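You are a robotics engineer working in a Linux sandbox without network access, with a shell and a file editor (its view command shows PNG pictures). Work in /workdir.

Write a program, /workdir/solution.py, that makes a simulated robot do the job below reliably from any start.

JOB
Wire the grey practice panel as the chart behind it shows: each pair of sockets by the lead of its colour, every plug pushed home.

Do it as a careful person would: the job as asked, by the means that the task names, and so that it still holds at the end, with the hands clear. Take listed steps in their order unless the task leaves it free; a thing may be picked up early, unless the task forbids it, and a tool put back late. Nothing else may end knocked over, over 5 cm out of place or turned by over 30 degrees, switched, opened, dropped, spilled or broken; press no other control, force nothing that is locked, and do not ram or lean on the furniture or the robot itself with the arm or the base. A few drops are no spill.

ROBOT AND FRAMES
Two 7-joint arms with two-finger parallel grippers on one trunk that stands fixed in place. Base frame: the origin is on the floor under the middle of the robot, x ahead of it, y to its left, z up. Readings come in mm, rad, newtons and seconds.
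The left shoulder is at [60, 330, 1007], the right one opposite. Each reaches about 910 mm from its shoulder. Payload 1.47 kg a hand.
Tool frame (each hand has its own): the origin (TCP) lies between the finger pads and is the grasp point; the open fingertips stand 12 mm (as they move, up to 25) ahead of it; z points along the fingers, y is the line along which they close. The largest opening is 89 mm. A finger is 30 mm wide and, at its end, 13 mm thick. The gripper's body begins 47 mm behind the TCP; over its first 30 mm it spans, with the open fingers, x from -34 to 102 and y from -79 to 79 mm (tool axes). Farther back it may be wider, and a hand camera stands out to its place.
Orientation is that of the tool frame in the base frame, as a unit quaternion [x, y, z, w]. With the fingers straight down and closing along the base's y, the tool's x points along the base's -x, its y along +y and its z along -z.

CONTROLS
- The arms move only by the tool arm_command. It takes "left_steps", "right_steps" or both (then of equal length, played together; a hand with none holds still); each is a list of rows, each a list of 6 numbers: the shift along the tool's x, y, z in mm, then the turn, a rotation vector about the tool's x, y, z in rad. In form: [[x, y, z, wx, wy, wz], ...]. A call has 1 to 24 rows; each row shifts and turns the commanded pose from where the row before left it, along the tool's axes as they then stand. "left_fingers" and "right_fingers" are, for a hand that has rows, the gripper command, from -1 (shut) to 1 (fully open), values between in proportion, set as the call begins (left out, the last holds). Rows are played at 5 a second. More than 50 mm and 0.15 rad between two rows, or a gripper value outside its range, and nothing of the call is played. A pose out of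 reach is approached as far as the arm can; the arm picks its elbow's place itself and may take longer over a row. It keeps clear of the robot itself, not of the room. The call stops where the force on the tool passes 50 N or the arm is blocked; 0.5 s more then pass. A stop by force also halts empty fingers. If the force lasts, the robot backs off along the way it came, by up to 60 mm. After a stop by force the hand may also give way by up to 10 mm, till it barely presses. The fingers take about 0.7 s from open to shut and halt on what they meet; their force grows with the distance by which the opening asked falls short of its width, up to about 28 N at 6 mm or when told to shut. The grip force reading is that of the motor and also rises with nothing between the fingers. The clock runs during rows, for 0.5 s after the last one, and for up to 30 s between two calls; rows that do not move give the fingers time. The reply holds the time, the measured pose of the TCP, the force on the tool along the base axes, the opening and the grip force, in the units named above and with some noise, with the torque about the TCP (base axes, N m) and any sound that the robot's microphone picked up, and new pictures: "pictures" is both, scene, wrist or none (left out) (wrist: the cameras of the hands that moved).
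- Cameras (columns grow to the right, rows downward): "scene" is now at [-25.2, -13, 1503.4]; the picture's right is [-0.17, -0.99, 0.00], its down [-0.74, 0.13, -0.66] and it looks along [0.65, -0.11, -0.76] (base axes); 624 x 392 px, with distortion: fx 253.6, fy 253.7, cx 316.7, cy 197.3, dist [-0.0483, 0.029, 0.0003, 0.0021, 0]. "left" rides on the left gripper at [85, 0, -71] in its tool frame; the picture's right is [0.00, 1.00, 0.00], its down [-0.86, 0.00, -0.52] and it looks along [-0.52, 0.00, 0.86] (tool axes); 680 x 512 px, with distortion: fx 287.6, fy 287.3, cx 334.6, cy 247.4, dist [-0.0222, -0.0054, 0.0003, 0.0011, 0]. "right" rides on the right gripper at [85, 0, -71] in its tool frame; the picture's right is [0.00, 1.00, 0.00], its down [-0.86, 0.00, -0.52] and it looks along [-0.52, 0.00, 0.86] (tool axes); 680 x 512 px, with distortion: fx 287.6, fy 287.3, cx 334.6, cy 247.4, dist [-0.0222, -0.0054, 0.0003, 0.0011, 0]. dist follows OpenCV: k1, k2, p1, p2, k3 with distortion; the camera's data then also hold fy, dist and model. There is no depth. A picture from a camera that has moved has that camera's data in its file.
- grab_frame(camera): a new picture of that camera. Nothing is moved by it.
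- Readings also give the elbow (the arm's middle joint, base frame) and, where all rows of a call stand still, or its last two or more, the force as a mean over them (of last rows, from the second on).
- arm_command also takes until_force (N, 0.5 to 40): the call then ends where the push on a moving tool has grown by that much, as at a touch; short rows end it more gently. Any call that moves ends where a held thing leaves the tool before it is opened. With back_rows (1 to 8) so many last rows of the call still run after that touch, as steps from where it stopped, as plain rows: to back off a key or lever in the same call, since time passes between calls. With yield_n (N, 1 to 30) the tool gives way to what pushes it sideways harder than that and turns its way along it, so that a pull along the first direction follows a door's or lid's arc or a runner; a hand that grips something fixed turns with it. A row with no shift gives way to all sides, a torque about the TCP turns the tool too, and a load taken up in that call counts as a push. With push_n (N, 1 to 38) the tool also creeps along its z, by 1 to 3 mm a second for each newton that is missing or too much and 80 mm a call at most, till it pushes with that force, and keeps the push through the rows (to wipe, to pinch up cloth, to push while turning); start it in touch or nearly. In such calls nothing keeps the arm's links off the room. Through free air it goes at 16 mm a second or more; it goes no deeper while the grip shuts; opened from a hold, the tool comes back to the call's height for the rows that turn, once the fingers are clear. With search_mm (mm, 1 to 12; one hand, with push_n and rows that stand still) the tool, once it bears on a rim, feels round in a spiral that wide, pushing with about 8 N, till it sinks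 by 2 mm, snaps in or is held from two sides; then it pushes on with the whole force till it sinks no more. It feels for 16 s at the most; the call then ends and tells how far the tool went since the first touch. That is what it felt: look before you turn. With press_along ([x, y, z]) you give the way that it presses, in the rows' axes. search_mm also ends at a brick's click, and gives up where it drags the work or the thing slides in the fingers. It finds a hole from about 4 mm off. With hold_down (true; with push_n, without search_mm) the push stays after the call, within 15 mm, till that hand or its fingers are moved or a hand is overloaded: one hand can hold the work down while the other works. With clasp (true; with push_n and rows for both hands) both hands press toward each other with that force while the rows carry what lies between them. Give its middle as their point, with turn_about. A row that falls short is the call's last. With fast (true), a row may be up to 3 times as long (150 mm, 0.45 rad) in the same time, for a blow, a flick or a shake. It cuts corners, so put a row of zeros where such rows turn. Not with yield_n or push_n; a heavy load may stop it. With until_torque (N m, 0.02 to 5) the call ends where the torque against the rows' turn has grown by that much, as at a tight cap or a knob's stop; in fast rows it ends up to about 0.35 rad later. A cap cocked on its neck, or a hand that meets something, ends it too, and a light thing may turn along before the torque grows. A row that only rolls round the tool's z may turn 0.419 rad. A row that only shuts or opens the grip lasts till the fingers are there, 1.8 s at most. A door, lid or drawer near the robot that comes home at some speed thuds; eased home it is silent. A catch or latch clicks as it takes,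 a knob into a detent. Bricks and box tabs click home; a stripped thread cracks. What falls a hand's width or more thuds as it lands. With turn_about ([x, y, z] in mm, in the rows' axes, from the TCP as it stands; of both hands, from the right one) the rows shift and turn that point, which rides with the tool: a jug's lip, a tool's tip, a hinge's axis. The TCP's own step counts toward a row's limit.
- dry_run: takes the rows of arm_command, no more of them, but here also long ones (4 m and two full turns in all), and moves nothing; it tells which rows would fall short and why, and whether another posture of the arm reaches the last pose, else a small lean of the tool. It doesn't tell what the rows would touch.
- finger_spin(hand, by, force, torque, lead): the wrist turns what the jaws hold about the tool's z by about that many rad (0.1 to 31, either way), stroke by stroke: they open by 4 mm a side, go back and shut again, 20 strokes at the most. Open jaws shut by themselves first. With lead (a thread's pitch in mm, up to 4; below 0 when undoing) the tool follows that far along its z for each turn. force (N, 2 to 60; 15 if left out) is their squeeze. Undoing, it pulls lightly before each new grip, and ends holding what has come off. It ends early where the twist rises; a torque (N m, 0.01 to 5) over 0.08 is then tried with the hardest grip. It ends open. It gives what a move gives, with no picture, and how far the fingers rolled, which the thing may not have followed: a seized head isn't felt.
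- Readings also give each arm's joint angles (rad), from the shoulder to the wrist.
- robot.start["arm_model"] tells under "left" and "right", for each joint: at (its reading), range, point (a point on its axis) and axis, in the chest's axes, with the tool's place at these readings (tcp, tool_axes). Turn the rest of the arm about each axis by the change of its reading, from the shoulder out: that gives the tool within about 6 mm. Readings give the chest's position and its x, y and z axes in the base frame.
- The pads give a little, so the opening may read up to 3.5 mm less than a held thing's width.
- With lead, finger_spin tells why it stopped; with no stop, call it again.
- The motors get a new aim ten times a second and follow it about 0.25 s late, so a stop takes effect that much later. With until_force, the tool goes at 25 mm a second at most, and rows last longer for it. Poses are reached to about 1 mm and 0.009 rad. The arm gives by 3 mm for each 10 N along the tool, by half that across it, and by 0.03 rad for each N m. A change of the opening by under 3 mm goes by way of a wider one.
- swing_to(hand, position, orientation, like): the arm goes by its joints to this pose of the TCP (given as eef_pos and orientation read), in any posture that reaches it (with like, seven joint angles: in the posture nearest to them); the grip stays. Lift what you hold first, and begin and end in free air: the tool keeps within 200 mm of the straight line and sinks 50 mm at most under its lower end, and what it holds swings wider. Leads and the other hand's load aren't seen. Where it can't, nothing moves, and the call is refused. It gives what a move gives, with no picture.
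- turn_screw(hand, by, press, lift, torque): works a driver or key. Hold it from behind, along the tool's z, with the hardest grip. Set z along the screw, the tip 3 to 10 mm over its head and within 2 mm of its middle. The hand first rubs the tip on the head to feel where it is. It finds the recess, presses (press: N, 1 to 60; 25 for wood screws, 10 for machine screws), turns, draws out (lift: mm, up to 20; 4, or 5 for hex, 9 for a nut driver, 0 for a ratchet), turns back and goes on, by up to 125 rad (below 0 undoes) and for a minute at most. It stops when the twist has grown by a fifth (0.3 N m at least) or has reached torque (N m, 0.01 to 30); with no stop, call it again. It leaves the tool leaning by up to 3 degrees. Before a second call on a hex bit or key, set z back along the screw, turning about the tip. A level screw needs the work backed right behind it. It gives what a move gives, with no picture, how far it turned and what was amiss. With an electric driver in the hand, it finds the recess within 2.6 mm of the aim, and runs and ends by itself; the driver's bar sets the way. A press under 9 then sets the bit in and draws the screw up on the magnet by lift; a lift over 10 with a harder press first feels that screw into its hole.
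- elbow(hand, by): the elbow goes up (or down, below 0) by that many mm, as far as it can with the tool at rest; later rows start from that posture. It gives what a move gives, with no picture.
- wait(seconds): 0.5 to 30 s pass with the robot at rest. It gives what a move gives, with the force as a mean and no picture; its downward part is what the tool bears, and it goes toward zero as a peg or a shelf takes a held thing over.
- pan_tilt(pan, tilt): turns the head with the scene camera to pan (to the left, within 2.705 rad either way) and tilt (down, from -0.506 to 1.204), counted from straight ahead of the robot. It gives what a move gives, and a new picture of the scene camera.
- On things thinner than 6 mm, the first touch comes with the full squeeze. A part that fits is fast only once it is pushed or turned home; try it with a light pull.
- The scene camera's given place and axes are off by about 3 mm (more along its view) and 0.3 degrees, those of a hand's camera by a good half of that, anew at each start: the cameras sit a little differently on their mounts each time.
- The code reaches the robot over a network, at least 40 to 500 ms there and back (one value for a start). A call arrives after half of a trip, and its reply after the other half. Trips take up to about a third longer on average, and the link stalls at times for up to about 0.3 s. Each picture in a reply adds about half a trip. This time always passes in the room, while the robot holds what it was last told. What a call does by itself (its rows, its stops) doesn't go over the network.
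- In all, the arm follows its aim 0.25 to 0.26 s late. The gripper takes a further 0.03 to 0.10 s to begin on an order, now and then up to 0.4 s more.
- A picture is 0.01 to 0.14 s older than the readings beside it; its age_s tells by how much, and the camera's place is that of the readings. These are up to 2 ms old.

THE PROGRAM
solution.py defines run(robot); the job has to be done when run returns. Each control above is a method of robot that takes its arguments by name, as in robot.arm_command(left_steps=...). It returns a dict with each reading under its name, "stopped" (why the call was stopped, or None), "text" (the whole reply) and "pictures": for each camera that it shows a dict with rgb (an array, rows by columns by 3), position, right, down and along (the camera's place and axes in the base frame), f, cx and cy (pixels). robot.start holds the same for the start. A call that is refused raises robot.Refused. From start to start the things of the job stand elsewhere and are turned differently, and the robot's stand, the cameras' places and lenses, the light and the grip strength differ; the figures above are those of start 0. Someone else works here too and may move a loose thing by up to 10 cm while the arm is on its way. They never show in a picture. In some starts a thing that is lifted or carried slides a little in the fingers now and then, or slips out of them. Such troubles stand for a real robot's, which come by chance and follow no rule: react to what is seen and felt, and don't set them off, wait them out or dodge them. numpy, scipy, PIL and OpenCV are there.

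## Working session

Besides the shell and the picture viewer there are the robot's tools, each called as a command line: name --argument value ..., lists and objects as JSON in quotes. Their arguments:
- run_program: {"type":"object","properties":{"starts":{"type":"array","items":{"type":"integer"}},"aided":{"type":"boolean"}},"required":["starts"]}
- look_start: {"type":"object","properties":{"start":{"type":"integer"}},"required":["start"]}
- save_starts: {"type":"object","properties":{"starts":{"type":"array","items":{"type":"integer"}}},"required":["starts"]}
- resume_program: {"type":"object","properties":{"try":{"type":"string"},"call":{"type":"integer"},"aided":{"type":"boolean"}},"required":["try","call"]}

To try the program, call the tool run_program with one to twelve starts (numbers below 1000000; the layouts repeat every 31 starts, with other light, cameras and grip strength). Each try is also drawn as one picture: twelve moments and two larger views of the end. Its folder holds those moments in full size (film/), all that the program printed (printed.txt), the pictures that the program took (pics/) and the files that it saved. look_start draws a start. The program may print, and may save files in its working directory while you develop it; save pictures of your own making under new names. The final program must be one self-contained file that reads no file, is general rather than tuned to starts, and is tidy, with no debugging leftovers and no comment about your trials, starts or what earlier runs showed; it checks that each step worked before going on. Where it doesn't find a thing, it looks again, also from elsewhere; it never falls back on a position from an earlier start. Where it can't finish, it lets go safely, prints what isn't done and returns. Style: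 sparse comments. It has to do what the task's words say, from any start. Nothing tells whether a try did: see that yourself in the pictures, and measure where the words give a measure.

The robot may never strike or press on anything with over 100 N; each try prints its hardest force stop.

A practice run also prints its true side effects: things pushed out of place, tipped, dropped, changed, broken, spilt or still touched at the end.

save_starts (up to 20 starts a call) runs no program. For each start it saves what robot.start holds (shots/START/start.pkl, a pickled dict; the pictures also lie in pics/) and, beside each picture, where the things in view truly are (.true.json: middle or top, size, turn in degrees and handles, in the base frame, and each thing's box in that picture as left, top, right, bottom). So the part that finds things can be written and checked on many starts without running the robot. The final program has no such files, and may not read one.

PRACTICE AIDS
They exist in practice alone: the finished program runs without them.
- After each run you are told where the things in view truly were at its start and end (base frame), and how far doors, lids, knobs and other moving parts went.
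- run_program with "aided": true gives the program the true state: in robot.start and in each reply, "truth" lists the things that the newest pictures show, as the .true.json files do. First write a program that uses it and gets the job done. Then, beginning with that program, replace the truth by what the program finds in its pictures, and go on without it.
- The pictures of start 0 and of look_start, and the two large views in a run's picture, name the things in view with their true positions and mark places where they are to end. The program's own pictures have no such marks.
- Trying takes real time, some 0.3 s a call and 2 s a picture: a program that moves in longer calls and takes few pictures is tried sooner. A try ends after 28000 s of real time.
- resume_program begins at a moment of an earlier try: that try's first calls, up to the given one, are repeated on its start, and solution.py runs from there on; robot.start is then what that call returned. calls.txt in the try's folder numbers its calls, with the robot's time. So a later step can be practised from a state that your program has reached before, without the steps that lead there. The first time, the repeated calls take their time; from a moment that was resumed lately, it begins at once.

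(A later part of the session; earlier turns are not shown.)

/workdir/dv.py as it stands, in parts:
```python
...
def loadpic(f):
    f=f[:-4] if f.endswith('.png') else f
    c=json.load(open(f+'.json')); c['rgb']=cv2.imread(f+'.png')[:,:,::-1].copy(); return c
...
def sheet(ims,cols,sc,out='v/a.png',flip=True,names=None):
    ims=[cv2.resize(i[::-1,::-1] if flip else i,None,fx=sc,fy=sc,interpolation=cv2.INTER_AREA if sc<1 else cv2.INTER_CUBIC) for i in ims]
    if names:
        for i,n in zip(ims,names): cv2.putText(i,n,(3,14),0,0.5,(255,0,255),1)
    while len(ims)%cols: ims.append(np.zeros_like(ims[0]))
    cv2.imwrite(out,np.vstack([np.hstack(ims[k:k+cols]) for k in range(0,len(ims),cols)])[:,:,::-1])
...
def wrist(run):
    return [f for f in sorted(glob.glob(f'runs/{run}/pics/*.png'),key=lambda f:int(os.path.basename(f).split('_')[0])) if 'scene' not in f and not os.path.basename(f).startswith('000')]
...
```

View /workdir/v/a.png

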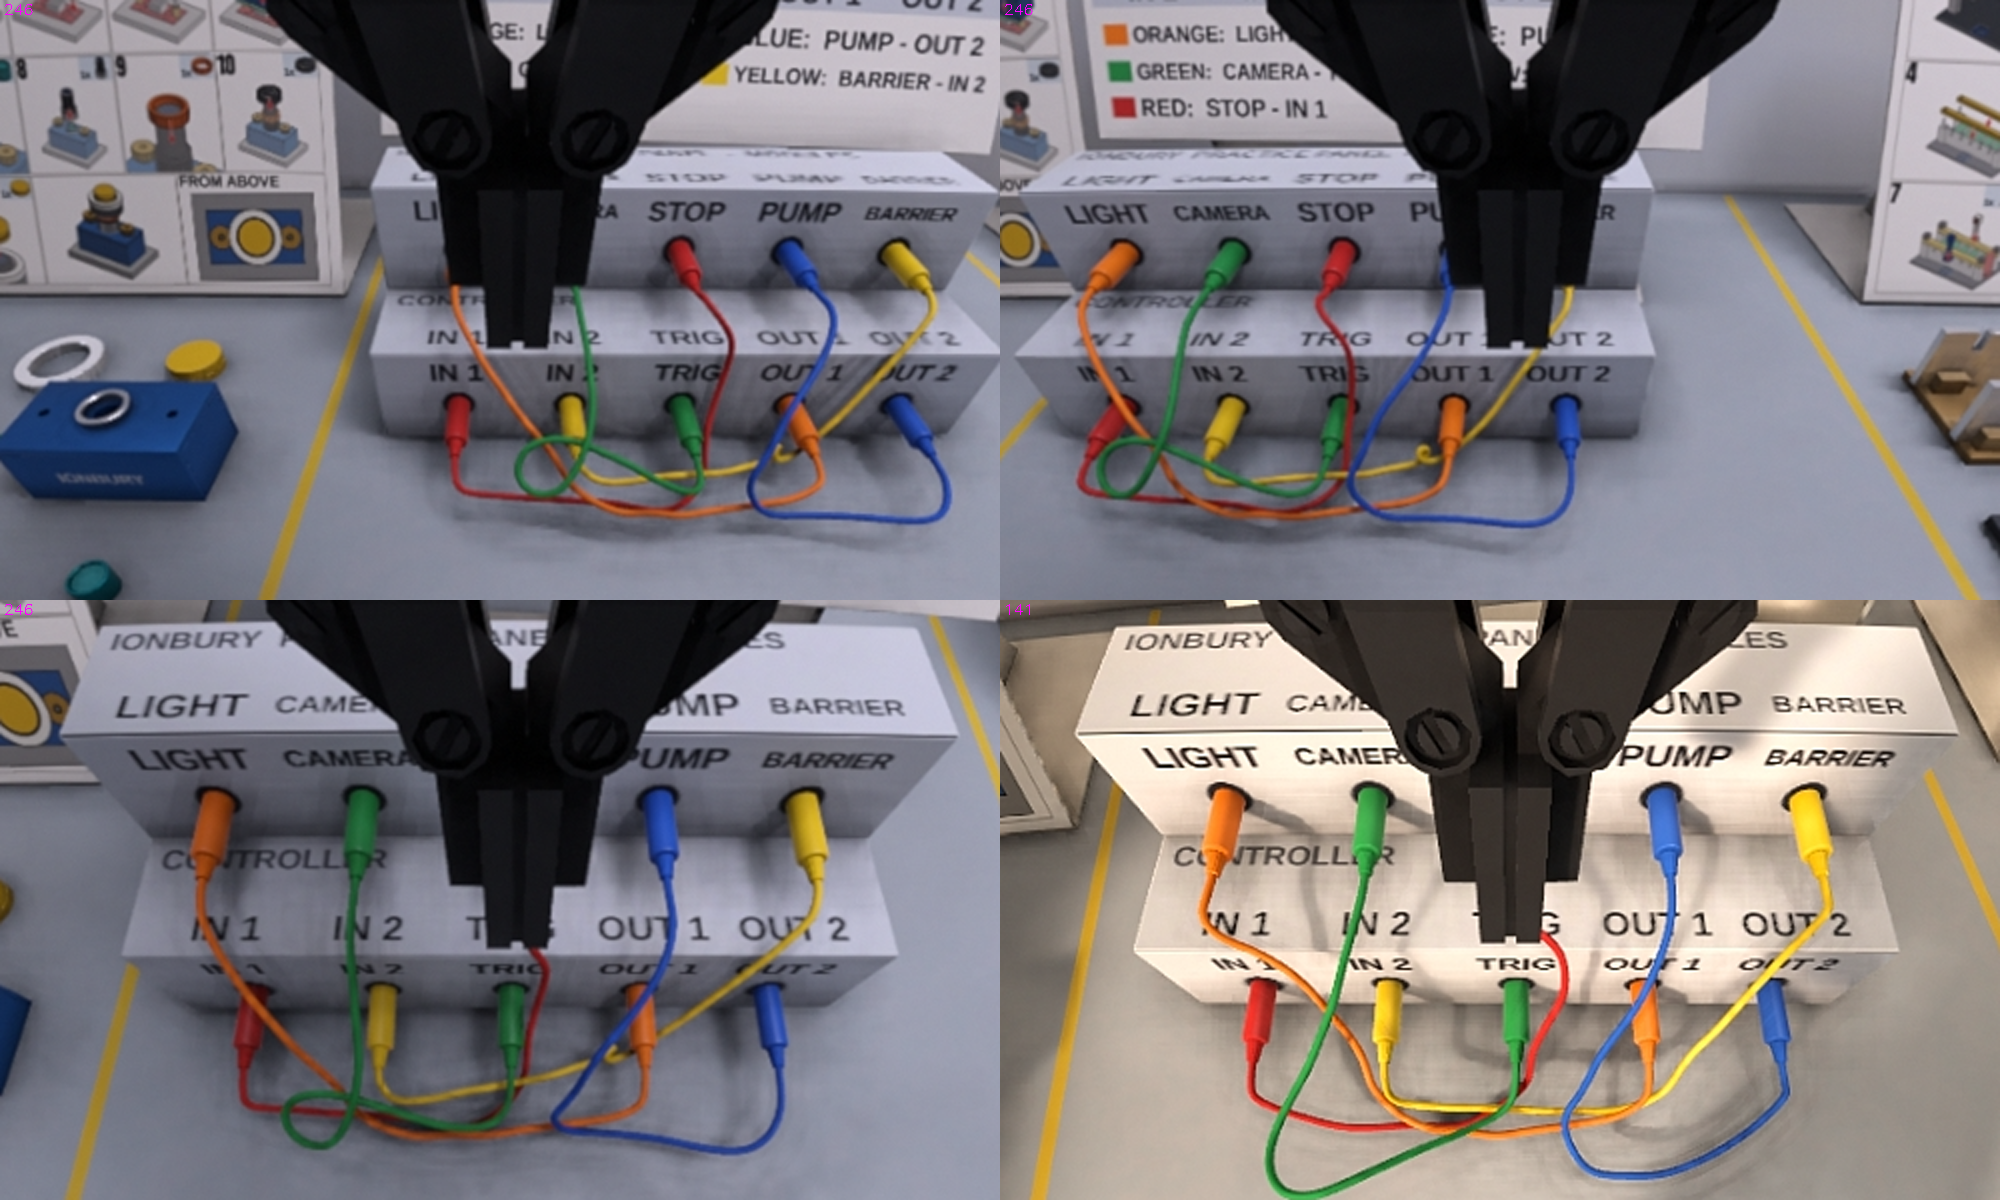

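run_program --starts '[143,144,145,146,147,148,149,150,151,152,153,154]'

```text
start 143: the program ran to its end; ended at 1253 s after 506 calls; force stops 0; side effects: none; picture: runs/038_start143/film.png
truly, at the start (base frame, mm): blue lead middle [428.0, 220.0, 746.0]; blue plug middle [521.0, 251.0, 747.0], turned 110.0 degrees; blue plug middle [522.0, 209.0, 746.0], turned 78.0 degrees; red lead middle [482.0, 130.0, 743.0]; red plug middle [578.0, 157.0, 746.0], turned -84.0 degrees; red plug middle [583.0, 122.0, 746.0], turned -86.0 degrees; yellow lead middle [478.0, 70.0, 743.0]; yellow plug middle [578.0, 63.0, 746.0], turned -104.0 degrees; yellow plug middle [569.0, 29.0, 746.0], turned -104.0 degrees; orange lead middle [567.0, -141.0, 743.0]; orange plug middle [667.0, -142.0, 746.0], turned -101.0 degrees; orange plug middle [660.0, -177.0, 746.0], turned -101.0 degrees; green lead middle [480.0, -42.0, 743.0]; green plug middle [580.0, -54.0, 746.0], turned -107.0 degrees; green plug middle [569.0, -87.0, 746.0], turned -107.0 degrees
truly, at the end (base frame, mm): blue lead middle [588.0, 10.0, 778.0]; blue plug middle [689.0, 9.0, 836.0], turned -89.0 degrees; blue plug middle [625.0, -58.0, 770.0], turned 91.0 degrees; red lead middle [576.0, 126.0, 802.0]; red plug middle [688.0, 75.0, 836.0], turned 91.0 degrees; red plug middle [622.0, 206.0, 770.0], turned -89.0 degrees; yellow lead middle [605.0, 28.0, 775.0]; yellow plug middle [622.0, 140.0, 770.0], turned -89.0 degrees; yellow plug middle [690.0, -57.0, 836.0], turned -89.0 degrees; orange lead middle [606.0, 97.0, 817.0]; orange plug middle [687.0, 207.0, 836.0], turned 91.0 degrees; orange plug middle [624.0, 8.0, 770.0], turned -89.0 degrees; green lead middle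 [574.0, 136.0, 799.0]; green plug middle [623.0, 74.0, 770.0], turned -89.0 degrees; green plug middle [688.0, 141.0, 836.0], turned 90.0 degrees; brass spacer middle [428.0, 365.0, 749.0], turned -90.0 degrees
All ten plugs are home.

start 144: the program ran to its end; ended at 881 s after 373 calls; force stops 0; side effects: none; picture: runs/038_start144/film.png
truly, at the start (base frame, mm): blue lead middle [514.0, 133.0, 743.0]; blue plug middle [603.0, 179.0, 746.0], turned -73.0 degrees; blue plug middle [613.0, 145.0, 746.0], turned -73.0 degrees; red lead middle [425.0, 16.0, 743.0]; red plug middle [525.0, 25.0, 746.0], turned -95.0 degrees; red plug middle [522.0, -10.0, 746.0], turned -95.0 degrees; yellow lead middle [455.0, -74.0, 743.0]; yellow plug middle [553.0, -50.0, 746.0], turned -86.0 degrees; yellow plug middle [555.0, -85.0, 746.0], turned -86.0 degrees; orange lead middle [440.0, -167.0, 743.0]; orange plug middle [537.0, -142.0, 746.0], turned -85.0 degrees; orange plug middle [540.0, -177.0, 746.0], turned -85.0 degrees; green lead middle [422.0, -273.0, 743.0]; green plug middle [512.0, -230.0, 746.0], turned -75.0 degrees; green plug middle [522.0, -264.0, 746.0], turned -75.0 degrees; track bed middle [478.0, -505.0, 779.0], turned -90.0 degrees
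truly, at the end (base frame, mm): blue lead middle [565.0, -133.0, 796.0]; blue plug middle [600.0, -202.0, 770.0], turned -94.0 degrees; blue plug middle [669.0, -140.0, 836.0], turned 86.0 degrees; red lead middle [569.0, -17.0, 775.0]; red plug middle [616.0, 61.0, 770.0], turned -93.0 degrees; red plug middle [673.0, -74.0, 836.0], turned -93.0 degrees; yellow lead middle [577.0, -115.0, 782.0]; yellow plug middle [665.0, -206.0, 836.0], turned 86.0 degrees; yellow plug middle [612.0, -4.0, 770.0], turned -93.0 degrees; orange lead middle [573.0, -23.0, 788.0]; orange plug middle [681.0, 57.0, 836.0], turned -93.0 degrees; orange plug middle [604.0, -136.0, 770.0], turned -94.0 degrees; green lead middle [556.0, -25.0, 810.0]; green plug middle [608.0, -70.0, 770.0], turned -94.0 degrees; green plug middle [677.0, -8.0, 836.0], turned -93.0 degrees; brass spacer middle [428.0, 320.0, 749.0], turned -90.0 degrees
All ten plugs are home.

start 145: the program ran to its end; ended at 877 s after 348 calls; force stops 0; side effects: none; picture: runs/038_start145/film.png
truly, at the start (base frame, mm): blue lead middle [393.0, 137.0, 743.0]; blue plug middle [492.0, 155.0, 746.0], turned -90.0 degrees; blue plug middle [492.0, 120.0, 746.0], turned -90.0 degrees; red lead middle [456.0, 67.0, 743.0]; red plug middle [555.0, 81.0, 746.0], turned -92.0 degrees; red plug middle [554.0, 46.0, 746.0], turned -92.0 degrees; yellow lead middle [427.0, 10.0, 743.0]; yellow plug middle [526.0, -4.0, 746.0], turned -108.0 degrees; yellow plug middle [515.0, -37.0, 746.0], turned -108.0 degrees; orange lead middle [441.0, -122.0, 743.0]; orange plug middle [539.0, -100.0, 746.0], turned -87.0 degrees; orange plug middle [540.0, -135.0, 746.0], turned -87.0 degrees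; green lead middle [444.0, -195.0, 743.0]; green plug middle [544.0, -197.0, 746.0], turned -101.0 degrees; green plug middle [537.0, -231.0, 746.0], turned -101.0 degrees; brass spacer middle [428.0, 315.0, 749.0], turned -90.0 degrees
truly, at the end (base frame, mm): blue lead middle [572.0, -77.0, 793.0]; blue plug middle [677.0, -45.0, 836.0], turned -93.0 degrees; blue plug middle [609.0, -108.0, 770.0], turned -93.0 degrees; red lead middle [579.0, 76.0, 774.0]; red plug middle [621.0, 156.0, 770.0], turned -92.0 degrees; red plug middle [680.0, 21.0, 836.0], turned -93.0 degrees; yellow lead middle [585.0, -20.0, 780.0]; yellow plug middle [674.0, -111.0, 836.0], turned 87.0 degrees; yellow plug middle [618.0, 90.0, 770.0], turned -92.0 degrees; orange lead middle [585.0, 71.0, 789.0]; orange plug middle [612.0, -42.0, 770.0], turned -93.0 degrees; orange plug middle [686.0, 153.0, 836.0], turned 87.0 degrees; green lead middle [578.0, 36.0, 827.0]; green plug middle [683.0, 87.0, 836.0], turned 88.0 degrees; green plug middle [615.0, 24.0, 770.0], turned -92.0 degrees; brass spacer middle [428.0, 370.0, 749.0], turned -90.0 degrees
All ten plugs are home.

start 146: the program ran to its end; ended at 819 s after 362 calls; force stops 0; side effects: none; picture: runs/038_start146/film.png
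truly, at the start (base frame, mm): blue lead middle [443.0, 138.0, 743.0]; blue plug middle [542.0, 138.0, 746.0], turned -100.0 degrees; blue plug middle [536.0, 103.0, 746.0], turned -100.0 degrees; red lead middle [436.0, 11.0, 743.0]; red plug middle [535.0, 26.0, 746.0], turned -92.0 degrees; red plug middle [534.0, -9.0, 746.0], turned -92.0 degrees; yellow lead middle [439.0, -59.0, 743.0]; yellow plug middle [539.0, -51.0, 746.0], turned -96.0 degrees; yellow plug middle [535.0, -86.0, 746.0], turned -96.0 degrees; orange lead middle [464.0, -159.0, 743.0]; orange plug middle [558.0, -123.0, 746.0], turned -80.0 degrees; orange plug middle [564.0, -158.0, 746.0], turned -80.0 degrees; green lead middle [436.0, -245.0, 743.0]; green plug middle [531.0, -215.0, 746.0], turned -83.0 degrees; green plug middle [536.0, -249.0, 746.0], turned -83.0 degrees; brass spacer middle [428.0, 265.0, 749.0], turned -90.0 degrees
truly, at the end (base frame, mm): blue lead middle [569.0, -151.0, 793.0]; blue plug middle [675.0, -127.0, 836.0], turned -94.0 degrees; blue plug middle [605.0, -188.0, 770.0], turned -94.0 degrees; red lead middle [579.0, -5.0, 774.0]; red plug middle [624.0, 75.0, 770.0], turned -94.0 degrees; red plug middle [680.0, -61.0, 836.0], turned -94.0 degrees; yellow lead middle [584.0, -100.0, 782.0]; yellow plug middle [670.0, -193.0, 836.0], turned 86.0 degrees; yellow plug middle [619.0, 9.0, 770.0], turned -94.0 degrees; orange lead middle [583.0, -9.0, 784.0]; orange plug middle [689.0, 70.0, 836.0], turned -94.0 degrees; orange plug middle [610.0, -122.0, 770.0], turned -94.0 degrees; green lead middle [566.0, -4.0, 809.0]; green plug middle [615.0, -56.0, 770.0], turned -94.0 degrees; green plug middle [684.0, 5.0, 836.0], turned -94.0 degrees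; brass spacer middle [428.0, 320.0, 749.0], turned -90.0 degrees
All ten plugs are home.

start 147: the program ran to its end; ended at 818 s after 331 calls; force stops 0; side effects: none; picture: runs/038_start147/film.png
truly, at the start (base frame, mm): blue lead middle [477.0, 101.0, 743.0]; blue plug middle [577.0, 109.0, 746.0], turned -95.0 degrees; blue plug middle [574.0, 74.0, 746.0], turned -95.0 degrees; red lead middle [469.0, 31.0, 743.0]; red plug middle [559.0, -14.0, 746.0], turned -126.0 degrees; red plug middle [539.0, -42.0, 746.0], turned -126.0 degrees; yellow lead middle [462.0, -112.0, 743.0]; yellow plug middle [561.0, -105.0, 746.0], turned -96.0 degrees; yellow plug middle [558.0, -139.0, 746.0], turned -96.0 degrees; orange lead middle [412.0, -207.0, 743.0]; orange plug middle [512.0, -195.0, 746.0], turned -93.0 degrees; orange plug middle [510.0, -230.0, 746.0], turned -93.0 degrees; green lead middle [448.0, -338.0, 743.0]; green plug middle [536.0, -290.0, 746.0], turned -72.0 degrees; green plug middle [547.0, -324.0, 746.0], turned -72.0 degrees; track bed middle [478.0, -555.0, 779.0], turned -90.0 degrees
truly, at the end (base frame, mm): blue lead middle [573.0, -225.0, 795.0]; blue plug middle [681.0, -194.0, 836.0], turned -91.0 degrees; blue plug middle [615.0, -260.0, 770.0], turned -91.0 degrees; red lead middle [576.0, -73.0, 776.0]; red plug middle [619.0, 4.0, 770.0], turned -91.0 degrees; red plug middle [682.0, -128.0, 836.0], turned -91.0 degrees; yellow lead middle [584.0, -171.0, 782.0]; yellow plug middle [618.0, -62.0, 770.0], turned -90.0 degrees; yellow plug middle [680.0, -260.0, 836.0], turned -91.0 degrees; orange lead middle [584.0, -84.0, 792.0]; orange plug middle [616.0, -193.0, 770.0], turned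 -91.0 degrees; orange plug middle [684.0, 4.0, 836.0], turned 89.0 degrees; green lead middle [611.0, -75.0, 806.0]; green plug middle [617.0, -128.0, 770.0], turned -91.0 degrees; green plug middle [683.0, -62.0, 836.0], turned 89.0 degrees; camera foot middle [468.0, 385.0, 773.0], turned -90.0 degrees
All ten plugs are home.

start 148: the program ran to its end; ended at 1048 s after 421 calls; force stops 0; side effects: none; picture: runs/038_start148/film.png
truly, at the start (base frame, mm): blue lead middle [420.0, 338.0, 743.0]; blue plug middle [516.0, 309.0, 746.0], turned -117.0 degrees; blue plug middle [500.0, 278.0, 746.0], turned -117.0 degrees; red lead middle [411.0, 205.0, 743.0]; red plug middle [509.0, 188.0, 746.0], turned -110.0 degrees; red plug middle [497.0, 155.0, 746.0], turned -110.0 degrees; yellow lead middle [412.0, 90.0, 743.0]; yellow plug middle [512.0, 100.0, 746.0], turned -94.0 degrees; yellow plug middle [509.0, 65.0, 746.0], turned -94.0 degrees; orange lead middle [402.0, 16.0, 743.0]; orange plug middle [501.0, 27.0, 746.0], turned -94.0 degrees; orange plug middle [499.0, -8.0, 746.0], turned -94.0 degrees; green lead middle [524.0, -180.0, 743.0]; green plug middle [616.0, -140.0, 746.0], turned -76.0 degrees; green plug middle [624.0, -174.0, 746.0], turned -76.0 degrees; brass spacer middle [378.0, 415.0, 749.0], turned -90.0 degrees
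truly, at the end (base frame, mm): blue lead middle [529.0, 26.0, 795.0]; blue plug middle [570.0, -44.0, 770.0], turned -91.0 degrees; blue plug middle [636.0, 22.0, 836.0], turned 89.0 degrees; red lead middle [532.0, 140.0, 777.0]; red plug middle [574.0, 220.0, 770.0], turned -91.0 degrees; red plug middle [637.0, 88.0, 836.0], turned -91.0 degrees; yellow lead middle [543.0, 43.0, 781.0]; yellow plug middle [635.0, -44.0, 836.0], turned 89.0 degrees; yellow plug middle [573.0, 154.0, 770.0], turned -90.0 degrees; orange lead middle [537.0, 134.0, 785.0]; orange plug middle [639.0, 219.0, 836.0], turned -90.0 degrees; orange plug middle [571.0, 23.0, 770.0], turned -91.0 degrees; green lead middle [532.0, 145.0, 804.0]; green plug middle [638.0, 153.0, 836.0], turned 90.0 degrees; green plug middle [572.0, 88.0, 770.0], turned -91.0 degrees; brass spacer middle [378.0, 415.0, 749.0], turned -90.0 degrees
All ten plugs are home.

start 149: the program ran to its end; ended at 944 s after 351 calls; force stops 0; side effects: none; picture: runs/038_start149/film.png
truly, at the start (base frame, mm): blue lead middle [461.0, 157.0, 743.0]; blue plug middle [558.0, 179.0, 746.0], turned -87.0 degrees; blue plug middle [560.0, 144.0, 746.0], turned -87.0 degrees; red lead middle [417.0, -11.0, 744.0]; red plug middle [507.0, 35.0, 746.0], turned -70.0 degrees; red plug middle [516.0, 1.0, 746.0], turned -73.0 degrees; yellow lead middle [418.0, -62.0, 743.0]; yellow plug middle [518.0, -62.0, 746.0], turned -99.0 degrees; yellow plug middle [512.0, -97.0, 746.0], turned -101.0 degrees; orange lead middle [396.0, -156.0, 743.0]; orange plug middle [496.0, -147.0, 746.0], turned -95.0 degrees; orange plug middle [493.0, -182.0, 746.0], turned -95.0 degrees; green lead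 middle [421.0, -286.0, 743.0]; green plug middle [519.0, -265.0, 746.0], turned -88.0 degrees; green plug middle [520.0, -300.0, 746.0], turned -88.0 degrees; brass spacer middle [378.0, 265.0, 749.0], turned -90.0 degrees
truly, at the end (base frame, mm): blue lead middle [521.0, -161.0, 793.0]; blue plug middle [627.0, -136.0, 836.0], turned -94.0 degrees; blue plug middle [557.0, -197.0, 770.0], turned -94.0 degrees; red lead middle [533.0, -17.0, 777.0]; red plug middle [632.0, -70.0, 836.0], turned 86.0 degrees; red plug middle [576.0, 66.0, 770.0], turned -94.0 degrees; yellow lead middle [536.0, -110.0, 782.0]; yellow plug middle [622.0, -202.0, 836.0], turned 86.0 degrees; yellow plug middle [572.0, 0.0, 770.0], turned -94.0 degrees; orange lead middle [536.0, -18.0, 783.0]; orange plug middle [641.0, 61.0, 836.0], turned -94.0 degrees; orange plug middle [562.0, -131.0, 770.0], turned -94.0 degrees; green lead middle [523.0, -1.0, 784.0]; green plug middle [637.0, -4.0, 836.0], turned -94.0 degrees; green plug middle [567.0, -65.0, 770.0], turned -94.0 degrees; brass spacer middle [378.0, 320.0, 749.0], turned -90.0 degrees
All ten plugs are home.

start 150: the program ran to its end; ended at 1389 s after 598 calls; force stops 0; side effects: none; picture: runs/038_start150/film.png
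truly, at the start (base frame, mm): blue lead middle [446.0, 169.0, 743.0]; blue plug middle [545.0, 163.0, 746.0], turned -103.0 degrees; blue plug middle [537.0, 129.0, 746.0], turned -103.0 degrees; red lead middle [431.0, 102.0, 743.0]; red plug middle [529.0, 82.0, 746.0], turned -112.0 degrees; red plug middle [517.0, 49.0, 746.0], turned -112.0 degrees; yellow lead middle [427.0, -1.0, 743.0]; yellow plug middle [527.0, -9.0, 746.0], turned -105.0 degrees; yellow plug middle [518.0, -43.0, 746.0], turned -105.0 degrees; orange lead middle [451.0, -106.0, 743.0]; orange plug middle [549.0, -86.0, 746.0], turned -88.0 degrees; orange plug middle [550.0, -121.0, 746.0], turned -88.0 degrees; green lead middle [462.0, -175.0, 743.0]; green plug middle [562.0, -172.0, 746.0], turned -99.0 degrees; green plug middle [557.0, -207.0, 746.0], turned -99.0 degrees; brass spacer middle [428.0, 315.0, 749.0], turned -90.0 degrees
truly, at the end (base frame, mm): blue lead middle [589.0, -43.0, 772.0]; blue plug middle [682.0, -47.0, 836.0], turned -92.0 degrees; blue plug middle [615.0, -110.0, 770.0], turned -92.0 degrees; red lead middle [608.0, 54.0, 787.0]; red plug middle [684.0, 19.0, 836.0], turned -63.0 degrees; red plug middle [624.0, 153.0, 770.0], turned -92.0 degrees; yellow lead middle [609.0, -19.0, 796.0]; yellow plug middle [680.0, -113.0, 836.0], turned 88.0 degrees; yellow plug middle [622.0, 87.0, 770.0], turned -92.0 degrees; orange lead middle [609.0, 66.0, 780.0]; orange plug middle [689.0, 151.0, 836.0], turned -92.0 degrees; orange plug middle [617.0, -44.0, 770.0], turned -93.0 degrees; green lead middle [577.0, 87.0, 806.0]; green plug middle [620.0, 22.0, 770.0], turned -92.0 degrees; green plug middle [687.0, 85.0, 836.0], turned 88.0 degrees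; brass spacer middle [428.0, 370.0, 749.0], turned -90.0 degrees
All ten plugs are home.

start 151: the program ran to its end; ended at 926 s after 378 calls; force stops 0; side effects: none; picture: runs/038_start151/film.png
truly, at the start (base frame, mm): blue lead middle [437.0, 79.0, 743.0]; blue plug middle [524.0, 126.0, 746.0], turned -71.0 degrees; blue plug middle [535.0, 93.0, 746.0], turned -71.0 degrees; red lead middle [401.0, -76.0, 743.0]; red plug middle [486.0, -22.0, 746.0], turned -67.0 degrees; red plug middle [499.0, -55.0, 746.0], turned -67.0 degrees; yellow lead middle [397.0, -136.0, 743.0]; yellow plug middle [491.0, -101.0, 746.0], turned -79.0 degrees; yellow plug middle [497.0, -135.0, 746.0], turned -79.0 degrees; orange lead middle [356.0, -191.0, 743.0]; orange plug middle [455.0, -182.0, 746.0], turned -95.0 degrees; orange plug middle [452.0, -217.0, 746.0], turned -95.0 degrees; green lead middle [479.0, -361.0, 743.0]; green plug middle [578.0, -342.0, 746.0], turned -89.0 degrees; green plug middle [578.0, -377.0, 746.0], turned -89.0 degrees; practice panel middle [637.0, -132.0, 807.0], turned -95.0 degrees
truly, at the end (base frame, mm): blue lead middle [512.0, -219.0, 792.0]; blue plug middle [618.0, -197.0, 836.0], turned -95.0 degrees; blue plug middle [548.0, -257.0, 770.0], turned -95.0 degrees; red lead middle [523.0, -71.0, 776.0]; red plug middle [570.0, 6.0, 770.0], turned -95.0 degrees; red plug middle [624.0, -131.0, 836.0], turned -95.0 degrees; yellow lead middle [526.0, -168.0, 781.0]; yellow plug middle [612.0, -262.0, 836.0], turned 85.0 degrees; yellow plug middle [564.0, -60.0, 770.0], turned -95.0 degrees; orange lead middle [528.0, -77.0, 784.0]; orange plug middle [635.0, 1.0, 836.0], turned -95.0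 degrees; orange plug middle [553.0, -191.0, 770.0], turned -95.0 degrees; green lead middle [514.0, -62.0, 785.0]; green plug middle [629.0, -65.0, 836.0], turned -95.0 degrees; green plug middle [559.0, -125.0, 770.0], turned -95.0 degrees; camera foot middle [418.0, 385.0, 773.0], turned -90.0 degrees
All ten plugs are home.

start 152: the program ran to its end; ended at 988 s after 360 calls; force stops 0; side effects: none; picture: runs/038_start152/film.png
truly, at the start (base frame, mm): blue lead middle [463.0, 111.0, 743.0]; blue plug middle [562.0, 97.0, 746.0], turned -108.0 degrees; blue plug middle [551.0, 64.0, 746.0], turned -108.0 degrees; red lead middle [444.0, -65.0, 743.0]; red plug middle [538.0, -32.0, 746.0], turned -80.0 degrees; red plug middle [544.0, -66.0, 746.0], turned -82.0 degrees; yellow lead middle [459.0, -114.0, 743.0]; yellow plug middle [560.0, -108.0, 746.0], turned -96.0 degrees; yellow plug middle [554.0, -142.0, 746.0], turned -97.0 degrees; orange lead middle [458.0, -205.0, 743.0]; orange plug middle [558.0, -197.0, 746.0], turned -96.0 degrees; orange plug middle [554.0, -231.0, 746.0], turned -96.0 degrees; green lead middle [514.0, -330.0, 743.0]; green plug middle [601.0, -281.0, 746.0], turned -71.0 degrees; green plug middle [612.0, -314.0, 746.0], turned -71.0 degrees; brass spacer middle [428.0, 215.0, 749.0], turned -90.0 degrees
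truly, at the end (base frame, mm): blue lead middle [560.0, -153.0, 816.0]; blue plug middle [604.0, -195.0, 770.0], turned -92.0 degrees; blue plug middle [671.0, -131.0, 836.0], turned 88.0 degrees; red lead middle [575.0, -17.0, 780.0]; red plug middle [673.0, -65.0, 836.0], turned 88.0 degrees; red plug middle [612.0, 69.0, 770.0], turned -92.0 degrees; yellow lead middle [575.0, -105.0, 781.0]; yellow plug middle [610.0, 3.0, 770.0], turned -91.0 degrees; yellow plug middle [669.0, -197.0, 836.0], turned -91.0 degrees; orange lead middle [574.0, -17.0, 785.0]; orange plug middle [677.0, 67.0, 836.0], turned -92.0 degrees; orange plug middle [606.0, -129.0, 770.0], turned -92.0 degrees; green lead middle [556.0, -14.0, 810.0]; green plug middle [608.0, -63.0, 770.0], turned -92.0 degrees; green plug middle [675.0, 1.0, 836.0], turned -92.0 degrees; camera foot middle [468.0, 385.0, 773.0], turned -90.0 degrees
All ten plugs are home.

start 153: the program ran to its end; ended at 1134 s after 479 calls; force stops 0; side effects: none; picture: runs/038_start153/film.png
truly, at the start (base frame, mm): blue lead middle [444.0, 114.0, 743.0]; blue plug middle [541.0, 138.0, 746.0], turned -87.0 degrees; blue plug middle [543.0, 103.0, 746.0], turned -87.0 degrees; red lead middle [410.0, 12.0, 743.0]; red plug middle [512.0, 39.0, 746.0], turned -77.0 degrees; red plug middle [503.0, 15.0, 746.0], turned -74.0 degrees; yellow lead middle [426.0, -77.0, 747.0]; yellow plug middle [521.0, -47.0, 746.0], turned 111.0 degrees; yellow plug middle [521.0, -84.0, 747.0], turned 83.0 degrees; orange lead middle [456.0, -145.0, 743.0]; orange plug middle [554.0, -125.0, 746.0], turned -89.0 degrees; orange plug middle [555.0, -160.0, 746.0], turned -89.0 degrees; green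 lead middle [496.0, -281.0, 743.0]; green plug middle [594.0, -266.0, 746.0], turned -92.0 degrees; green plug middle [593.0, -301.0, 746.0], turned -92.0 degrees; brass spacer middle [428.0, 265.0, 749.0], turned -90.0 degrees
truly, at the end (base frame, mm): blue lead middle [569.0, -122.0, 817.0]; blue plug middle [608.0, -148.0, 770.0], turned -89.0 degrees; blue plug middle [672.0, -81.0, 836.0], turned 91.0 degrees; red lead middle [577.0, 19.0, 778.0]; red plug middle [671.0, -15.0, 836.0], turned 91.0 degrees; red plug middle [604.0, 116.0, 770.0], turned -89.0 degrees; yellow lead middle [585.0, -56.0, 788.0]; yellow plug middle [673.0, -147.0, 836.0], turned 93.0 degrees; yellow plug middle [605.0, 50.0, 770.0], turned 91.0 degrees; orange lead middle [569.0, 29.0, 786.0]; orange plug middle [669.0, 117.0, 836.0], turned -89.0 degrees; orange plug middle [607.0, -82.0, 770.0], turned -90.0 degrees; green lead middle [566.0, 41.0, 803.0]; green plug middle [670.0, 51.0, 836.0], turned 91.0 degrees; green plug middle [606.0, -16.0, 770.0], turned -89.0 degrees; brass spacer middle [428.0, 320.0, 749.0], turned -90.0 degrees
All ten plugs are home.

start 154: the program ran to its end; ended at 881 s after 368 calls; force stops 0; side effects: none; picture: runs/038_start154/film.png
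truly, at the start (base frame, mm): blue lead middle [458.0, 205.0, 743.0]; blue plug middle [556.0, 186.0, 746.0], turned -111.0 degrees; blue plug middle [544.0, 153.0, 746.0], turned -110.0 degrees; red lead middle [435.0, 70.0, 743.0]; red plug middle [535.0, 80.0, 746.0], turned -94.0 degrees; red plug middle [533.0, 46.0, 746.0], turned -94.0 degrees; yellow lead middle [444.0, -48.0, 743.0]; yellow plug middle [535.0, -7.0, 746.0], turned -76.0 degrees; yellow plug middle [544.0, -41.0, 746.0], turned -76.0 degrees; orange lead middle [444.0, -107.0, 743.0]; orange plug middle [541.0, -80.0, 746.0], turned -84.0 degrees; orange plug middle [544.0, -115.0, 746.0], turned -84.0 degrees; green lead middle [429.0, -163.0, 743.0]; green plug middle [528.0, -178.0, 746.0], turned -109.0 degrees; green plug middle [517.0, -211.0, 746.0], turned -109.0 degrees; brass spacer middle [428.0, 315.0, 749.0], turned -90.0 degrees
truly, at the end (base frame, mm): blue lead middle [572.0, -114.0, 792.0]; blue plug middle [675.0, -75.0, 836.0], turned -86.0 degrees; blue plug middle [614.0, -145.0, 770.0], turned -86.0 degrees; red lead middle [566.0, 24.0, 772.0]; red plug middle [597.0, 119.0, 770.0], turned -86.0 degrees; red plug middle [670.0, -9.0, 836.0], turned -86.0 degrees; yellow lead middle [605.0, -59.0, 784.0]; yellow plug middle [679.0, -140.0, 836.0], turned -87.0 degrees; yellow plug middle [601.0, 53.0, 770.0], turned -86.0 degrees; orange lead middle [567.0, 30.0, 785.0]; orange plug middle [661.0, 123.0, 836.0], turned -86.0 degrees; orange plug middle [610.0, -79.0, 770.0], turned -87.0 degrees; green lead middle [551.0, 44.0, 806.0]; green plug middle [605.0, -13.0, 770.0], turned -86.0 degrees; green plug middle [666.0, 57.0, 836.0], turned 94.0 degrees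; brass spacer middle [428.0, 370.0, 749.0], turned -90.0 degrees
All ten plugs are home.
```

```bash
cd /workdir && cmp solution.py final034.py && echo same && ls runs | tail -20 && ls runs/038_start150 && ls runs/038_start150/pics | tail -20 && cat runs/038_start150/printed.txt | tail -30
```

```text
same
037_start202
037_start203
037_start204
037_start227
037_start230
037_start234
037_start246
037_start249
038_start143
038_start144
038_start145
038_start146
038_start147
038_start148
038_start149
038_start150
038_start151
038_start152
038_start153
038_start154
calls.txt
film
film.png
pics
printed.txt
solution.py
604_left.json
604_left.png
613_left.json
613_left.png
621_left.json
621_left.png
623_left.json
623_left.png
625_left.json
625_left.png
629_left.json
629_left.png
642_left.json
642_left.png
649_left.json
649_left.png
651_left.json
651_left.png
653_left.json
653_left.png
All ten plugs are home.
```

View /workdir/runs/038_start150/film.png

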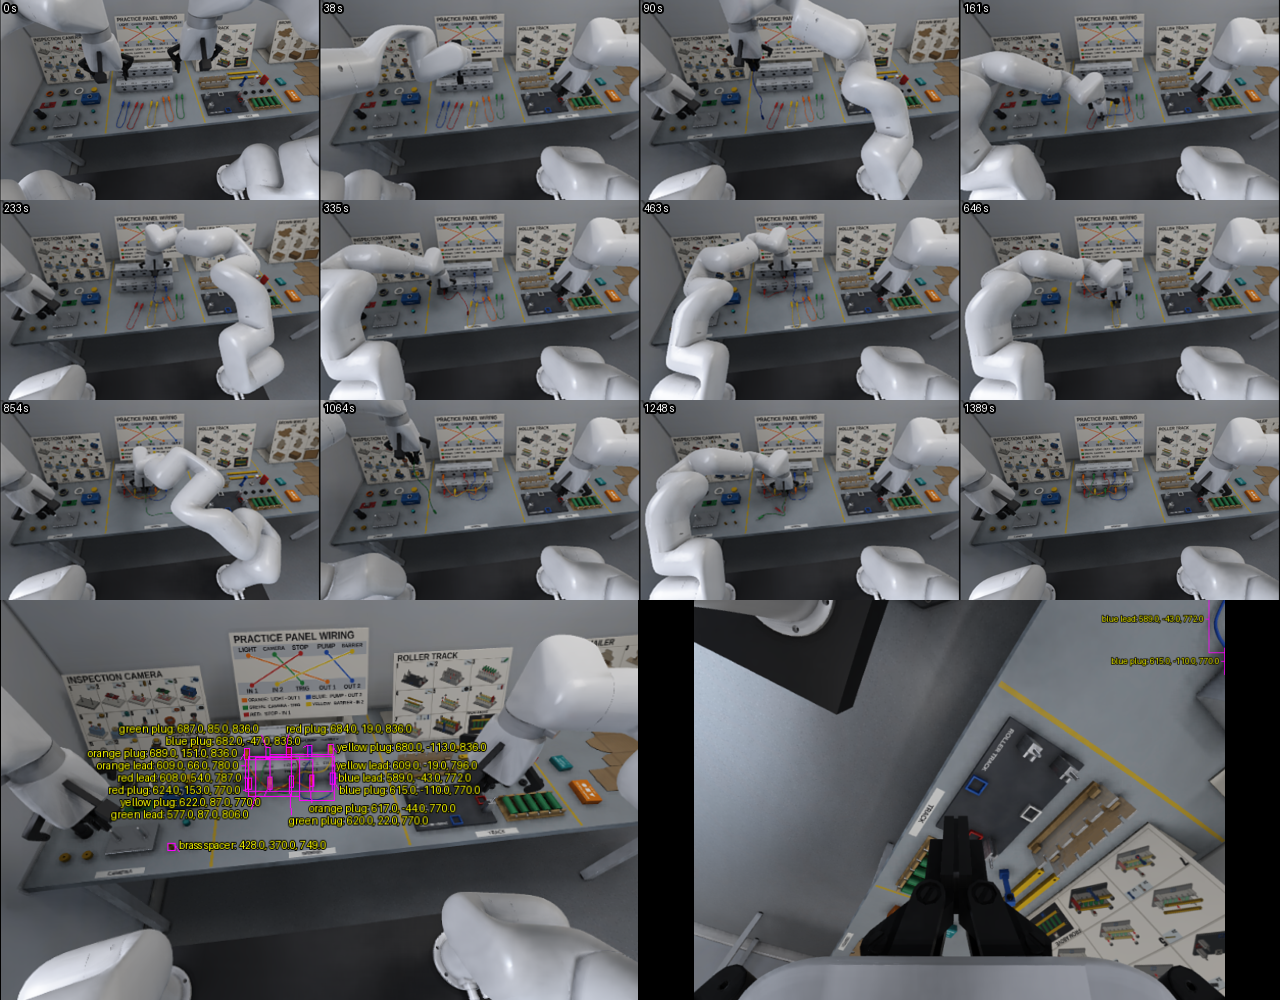

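```bash
cd /workdir && ls runs/038_start150/pics/*.png | wc -l; ls runs/038_start150/pics/*.png | xargs -n1 basename | tr '\n' ' '; ls runs/038_start150/film; cat crop.py; cat dv.py; head -c 1500 runs/038_start150/calls.txt
```

```text
110
000_left.png 000_right.png 000_scene.png 005_right.png 007_right.png 010_right.png 012_right.png 014_right.png 020_left.png 022_left.png 025_left.png 027_left.png 030_left.png 032_left.png 035_left.png 037_left.png 045_right.png 070_right.png 079_right.png 081_right.png 084_right.png 092_left.png 110_left.png 112_left.png 114_left.png 121_right.png 135_right.png 144_right.png 146_right.png 148_right.png 155_left.png 178_left.png 186_left.png 188_left.png 190_left.png 194_left.png 196_left.png 198_left.png 202_left.png 223_left.png 225_left.png 227_left.png 231_left.png 241_left.png 248_left.png 250_left.png 252_left.png 256_left.png 279_left.png 286_left.png 288_left.png 290_left.png 295_left.png 309_left.png 317_left.png 319_left.png 321_left.png 325_left.png 344_left.png 351_left.png 353_left.png 355_left.png 362_right.png 375_right.png 383_right.png 385_right.png 387_right.png 391_right.png 408_right.png 412_right.png 417_right.png 423_right.png 431_right.png 433_right.png 435_right.png 442_left.png 461_left.png 466_left.png 471_left.png 476_left.png 485_left.png 487_left.png 489_left.png 493_left.png 512_left.png 516_left.png 521_left.png 526_left.png 535_left.png 537_left.png 539_left.png 555_left.png 558_left.png 560_left.png 564_left.png 582_left.png 588_left.png 596_left.png 598_left.png 600_left.png 604_left.png 613_left.png 621_left.png 623_left.png 625_left.png 629_left.png 642_left.png 649_left.png 651_left.png 653_left.png 00_0s.png
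01_38s.png
02_90s.png
03_161s.png
04_233s.png
05_335s.png
06_463s.png
07_646s.png
08_854s.png
09_1064s.png
10_1248s.png
11_1389s.png
import sys
from dv import *
# crop.py cols scale x0 x1 y0 y1 run:p ...
cols,sc=int(sys.argv[1]),float(sys.argv[2]); x0,x1,y0,y1=map(int,sys.argv[3:7]); ims=[];names=[]
for a in sys.argv[7:]:
    r,p=a.split(':'); b,s=r.split('_'); im=loadpic(wrist(f'{b}_start{s}')[int(p)-1])['rgb'][::-1,::-1]; ims.append(im[y0:y1,x0:x1].copy()); names.append(a)
sheet(ims,cols,sc,flip=False,names=names)
import json,glob,os,pickle,cv2,numpy as np
CAM=np.array([85,0,-71.]); 
CA=np.array([[0,1,0],[-.8566,0,-.516],[-.516,0,.8566]])
def loadpic(f):
    f=f[:-4] if f.endswith('.png') else f
    c=json.load(open(f+'.json')); c['rgb']=cv2.imread(f+'.png')[:,:,::-1].copy(); return c
def mkview(M,f,opening=0):
    c=loadpic(f); A=np.array([c['right'],c['down'],c['along']]); R=A.T@CA
    v=M.View(c,np.array(c['position'])-R@CAM,R,opening); v.raw=c['rgb']; return v
PAL=np.array([[255,0,0],[255,128,0],[255,255,0],[0,255,0],[60,60,255]],np.uint8)
def labimg(v):
    o=(v.raw*0.8).astype(np.uint8); m=v.label>=0; o[m]=PAL[v.label[m]]
    e=cv2.morphologyEx(v.hidden.astype(np.uint8),cv2.MORPH_GRADIENT,np.ones((2,2),np.uint8))>0; o[e]=(0,255,255)
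    return o
def sheet(ims,cols,sc,out='v/a.png',flip=True,names=None):
    ims=[cv2.resize(i[::-1,::-1] if flip else i,None,fx=sc,fy=sc,interpolation=cv2.INTER_AREA if sc<1 else cv2.INTER_CUBIC) for i in ims]
    if names:
        for i,n in zip(ims,names): cv2.putText(i,n,(3,14),0,0.5,(255,0,255),1)
    while len(ims)%cols: ims.append(np.zeros_like(ims[0]))
    cv2.imwrite(out,np.vstack([np.hstack(ims[k:k+cols]) for k in range(0,len(ims),cols)])[:,:,::-1])
def survey(s):
    return sorted(glob.glob(f'runs/008_start{s}/pics/*.png'))[3:]
def wrist(run):
    return [f for f in sorted(glob.glob(f'runs/{run}/pics/*.png'),key=lambda f:int(os.path.basename(f).split('_')[0])) if 'scene' not in f and not os.path.basename(f).startswith('000')]
def calls(run): return pickle.load(open(f'runs/{run}/log.pkl','rb'))
def drawplugs(v,plugs,im=None):
    im=v.raw.copy() if im is None else im
    for g in plugs:
        uv=v.project(g.at(np.array([-29.,-18,14,29])))[0]
        P=[tuple(int(round(x)) for x in p) for p in uv]
        cv2.line(im,P[0],P[3],(255,255,255),1); cv2.circle(im,P[3],2,(255,0,255),-1); cv2.circle(im,P[2],1,(0,0,0),-1); cv2.circle(im,P[1],1,(0,0,0),-1)
    return im
def mapimg(M,panel,clouds,plugs=(),extra=None,sc=1.5):
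    W,H=int(700*sc),int(420*sc); im=np.full((H+int(150*sc),W,3),40,np.uint8)
    def px(P):
        q=panel.local(np.array(P,float)); return (int((350-q[1])*sc),int((130-q[0])*sc))
    def pz(P):
        q=panel.local(np.array(P,float)); return (int((350-q[1])*sc),H+int((145-q[2])*sc))
    for x0,x1 in((0,65),(65,130)): cv2.rectangle(im,px(panel.world([x0,180,0])),px(panel.world([x1,-180,0])),(150,150,150),1)
    cv2.line(im,(0,H+int(145*sc)),(W,H+int(145*sc)),(150,150,150),1)
    for k,c in enumerate(clouds):
        for P in c:
            col=tuple(int(v) for v in PAL[k])
            cv2.circle(im,px(P),1 if P[2]<747 else 2,col,-1); cv2.circle(im,pz(P),1,col,-1)
    for g in plugs:
        cv2.line(im,px(g.at(-29.)),px(g.at(29.)),(255,255,255),1); cv2.circle(im,px(g.at(29.)),3,(255,0,255),-1)
        cv2.putText(im,'%.2f'%g.score,px(g.at(40.)),0,.4,(255,255,255),1)
    if extra: extra(im,px)
    return im
1 1.9 s swing_to
2 4.3 s swing_to
3 7.4 s arm_command
4 7.5 s grab_frame
5 11.0 s arm_command
6 11.1 s grab_frame
7 14.2 s arm_command
8 14.3 s grab_frame
9 16.6 s arm_command
10 16.6 s grab_frame
11 18.4 s arm_command
12 18.5 s grab_frame
13 20.4 s arm_command
14 22.4 s swing_to
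15 26.6 s arm_command
16 26.7 s grab_frame
17 29.8 s arm_command
18 29.9 s grab_frame
19 32.2 s arm_command
20 32.3 s grab_frame
21 34.2 s arm_command
22 34.3 s grab_frame
23 37.9 s arm_command
24 38.0 s grab_frame
25 40.7 s arm_command
26 40.8 s grab_frame
27 43.3 s arm_command
28 43.4 s grab_frame
29 45.7 s arm_command
30 45.8 s grab_frame
31 52.5 s arm_command
32 55.1 s swing_to
33 55.2 s dry_run
34 59.3 s arm_command
35 61.6 s arm_command
36 61.7 s grab_frame
37 68.2 s arm_command
38 69.0 s arm_command
39 70.7 s arm_command
40 72.0 s arm_command
41 72.8 s arm_command
42 77.0 s arm_command
43 80.8 s arm_command
44 90.3 s arm_command
45 91.3 s arm_command
46 94.2 s arm_command
47 96.1 s arm_command
48 106.5 s arm_command
49 111.6 s arm_command
50 115.2 s arm_command
51 116.0 s arm_command
52 116.7 s arm_command
53 117.5 s arm_command
54 118.3 s arm_command
55 118.3 s grab_frame
56 119.3 s arm_command
57 123.1 s arm_command
58 124.5 s arm_command
59 130.6 s arm_command
60 132.0 s arm_command
61 134.3 s arm_command
62 134.4 s grab_frame
63 136.9 s arm_command
64 137.0 s grab_frame
65 139.4 s arm_command
66 139.5 s grab_frame
67 145.8 s arm_command
68 148.9 s swing_to
69 149.0 s dry_run
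70 149.0 s dry
```

```bash
cd /workdir && python3 -c "
from dv import *
w=wrist('038_start150'); print(len(w))
ims=[loadpic(f)['rgb'] for f in w[-3:]]+[loadpic('runs/038_start150/pics/252_left.png')['rgb']]
sheet(ims,2,1.15,names=[os.path.basename(f) for f in w[-3:]]+['252'])
"
```

```text
107
```

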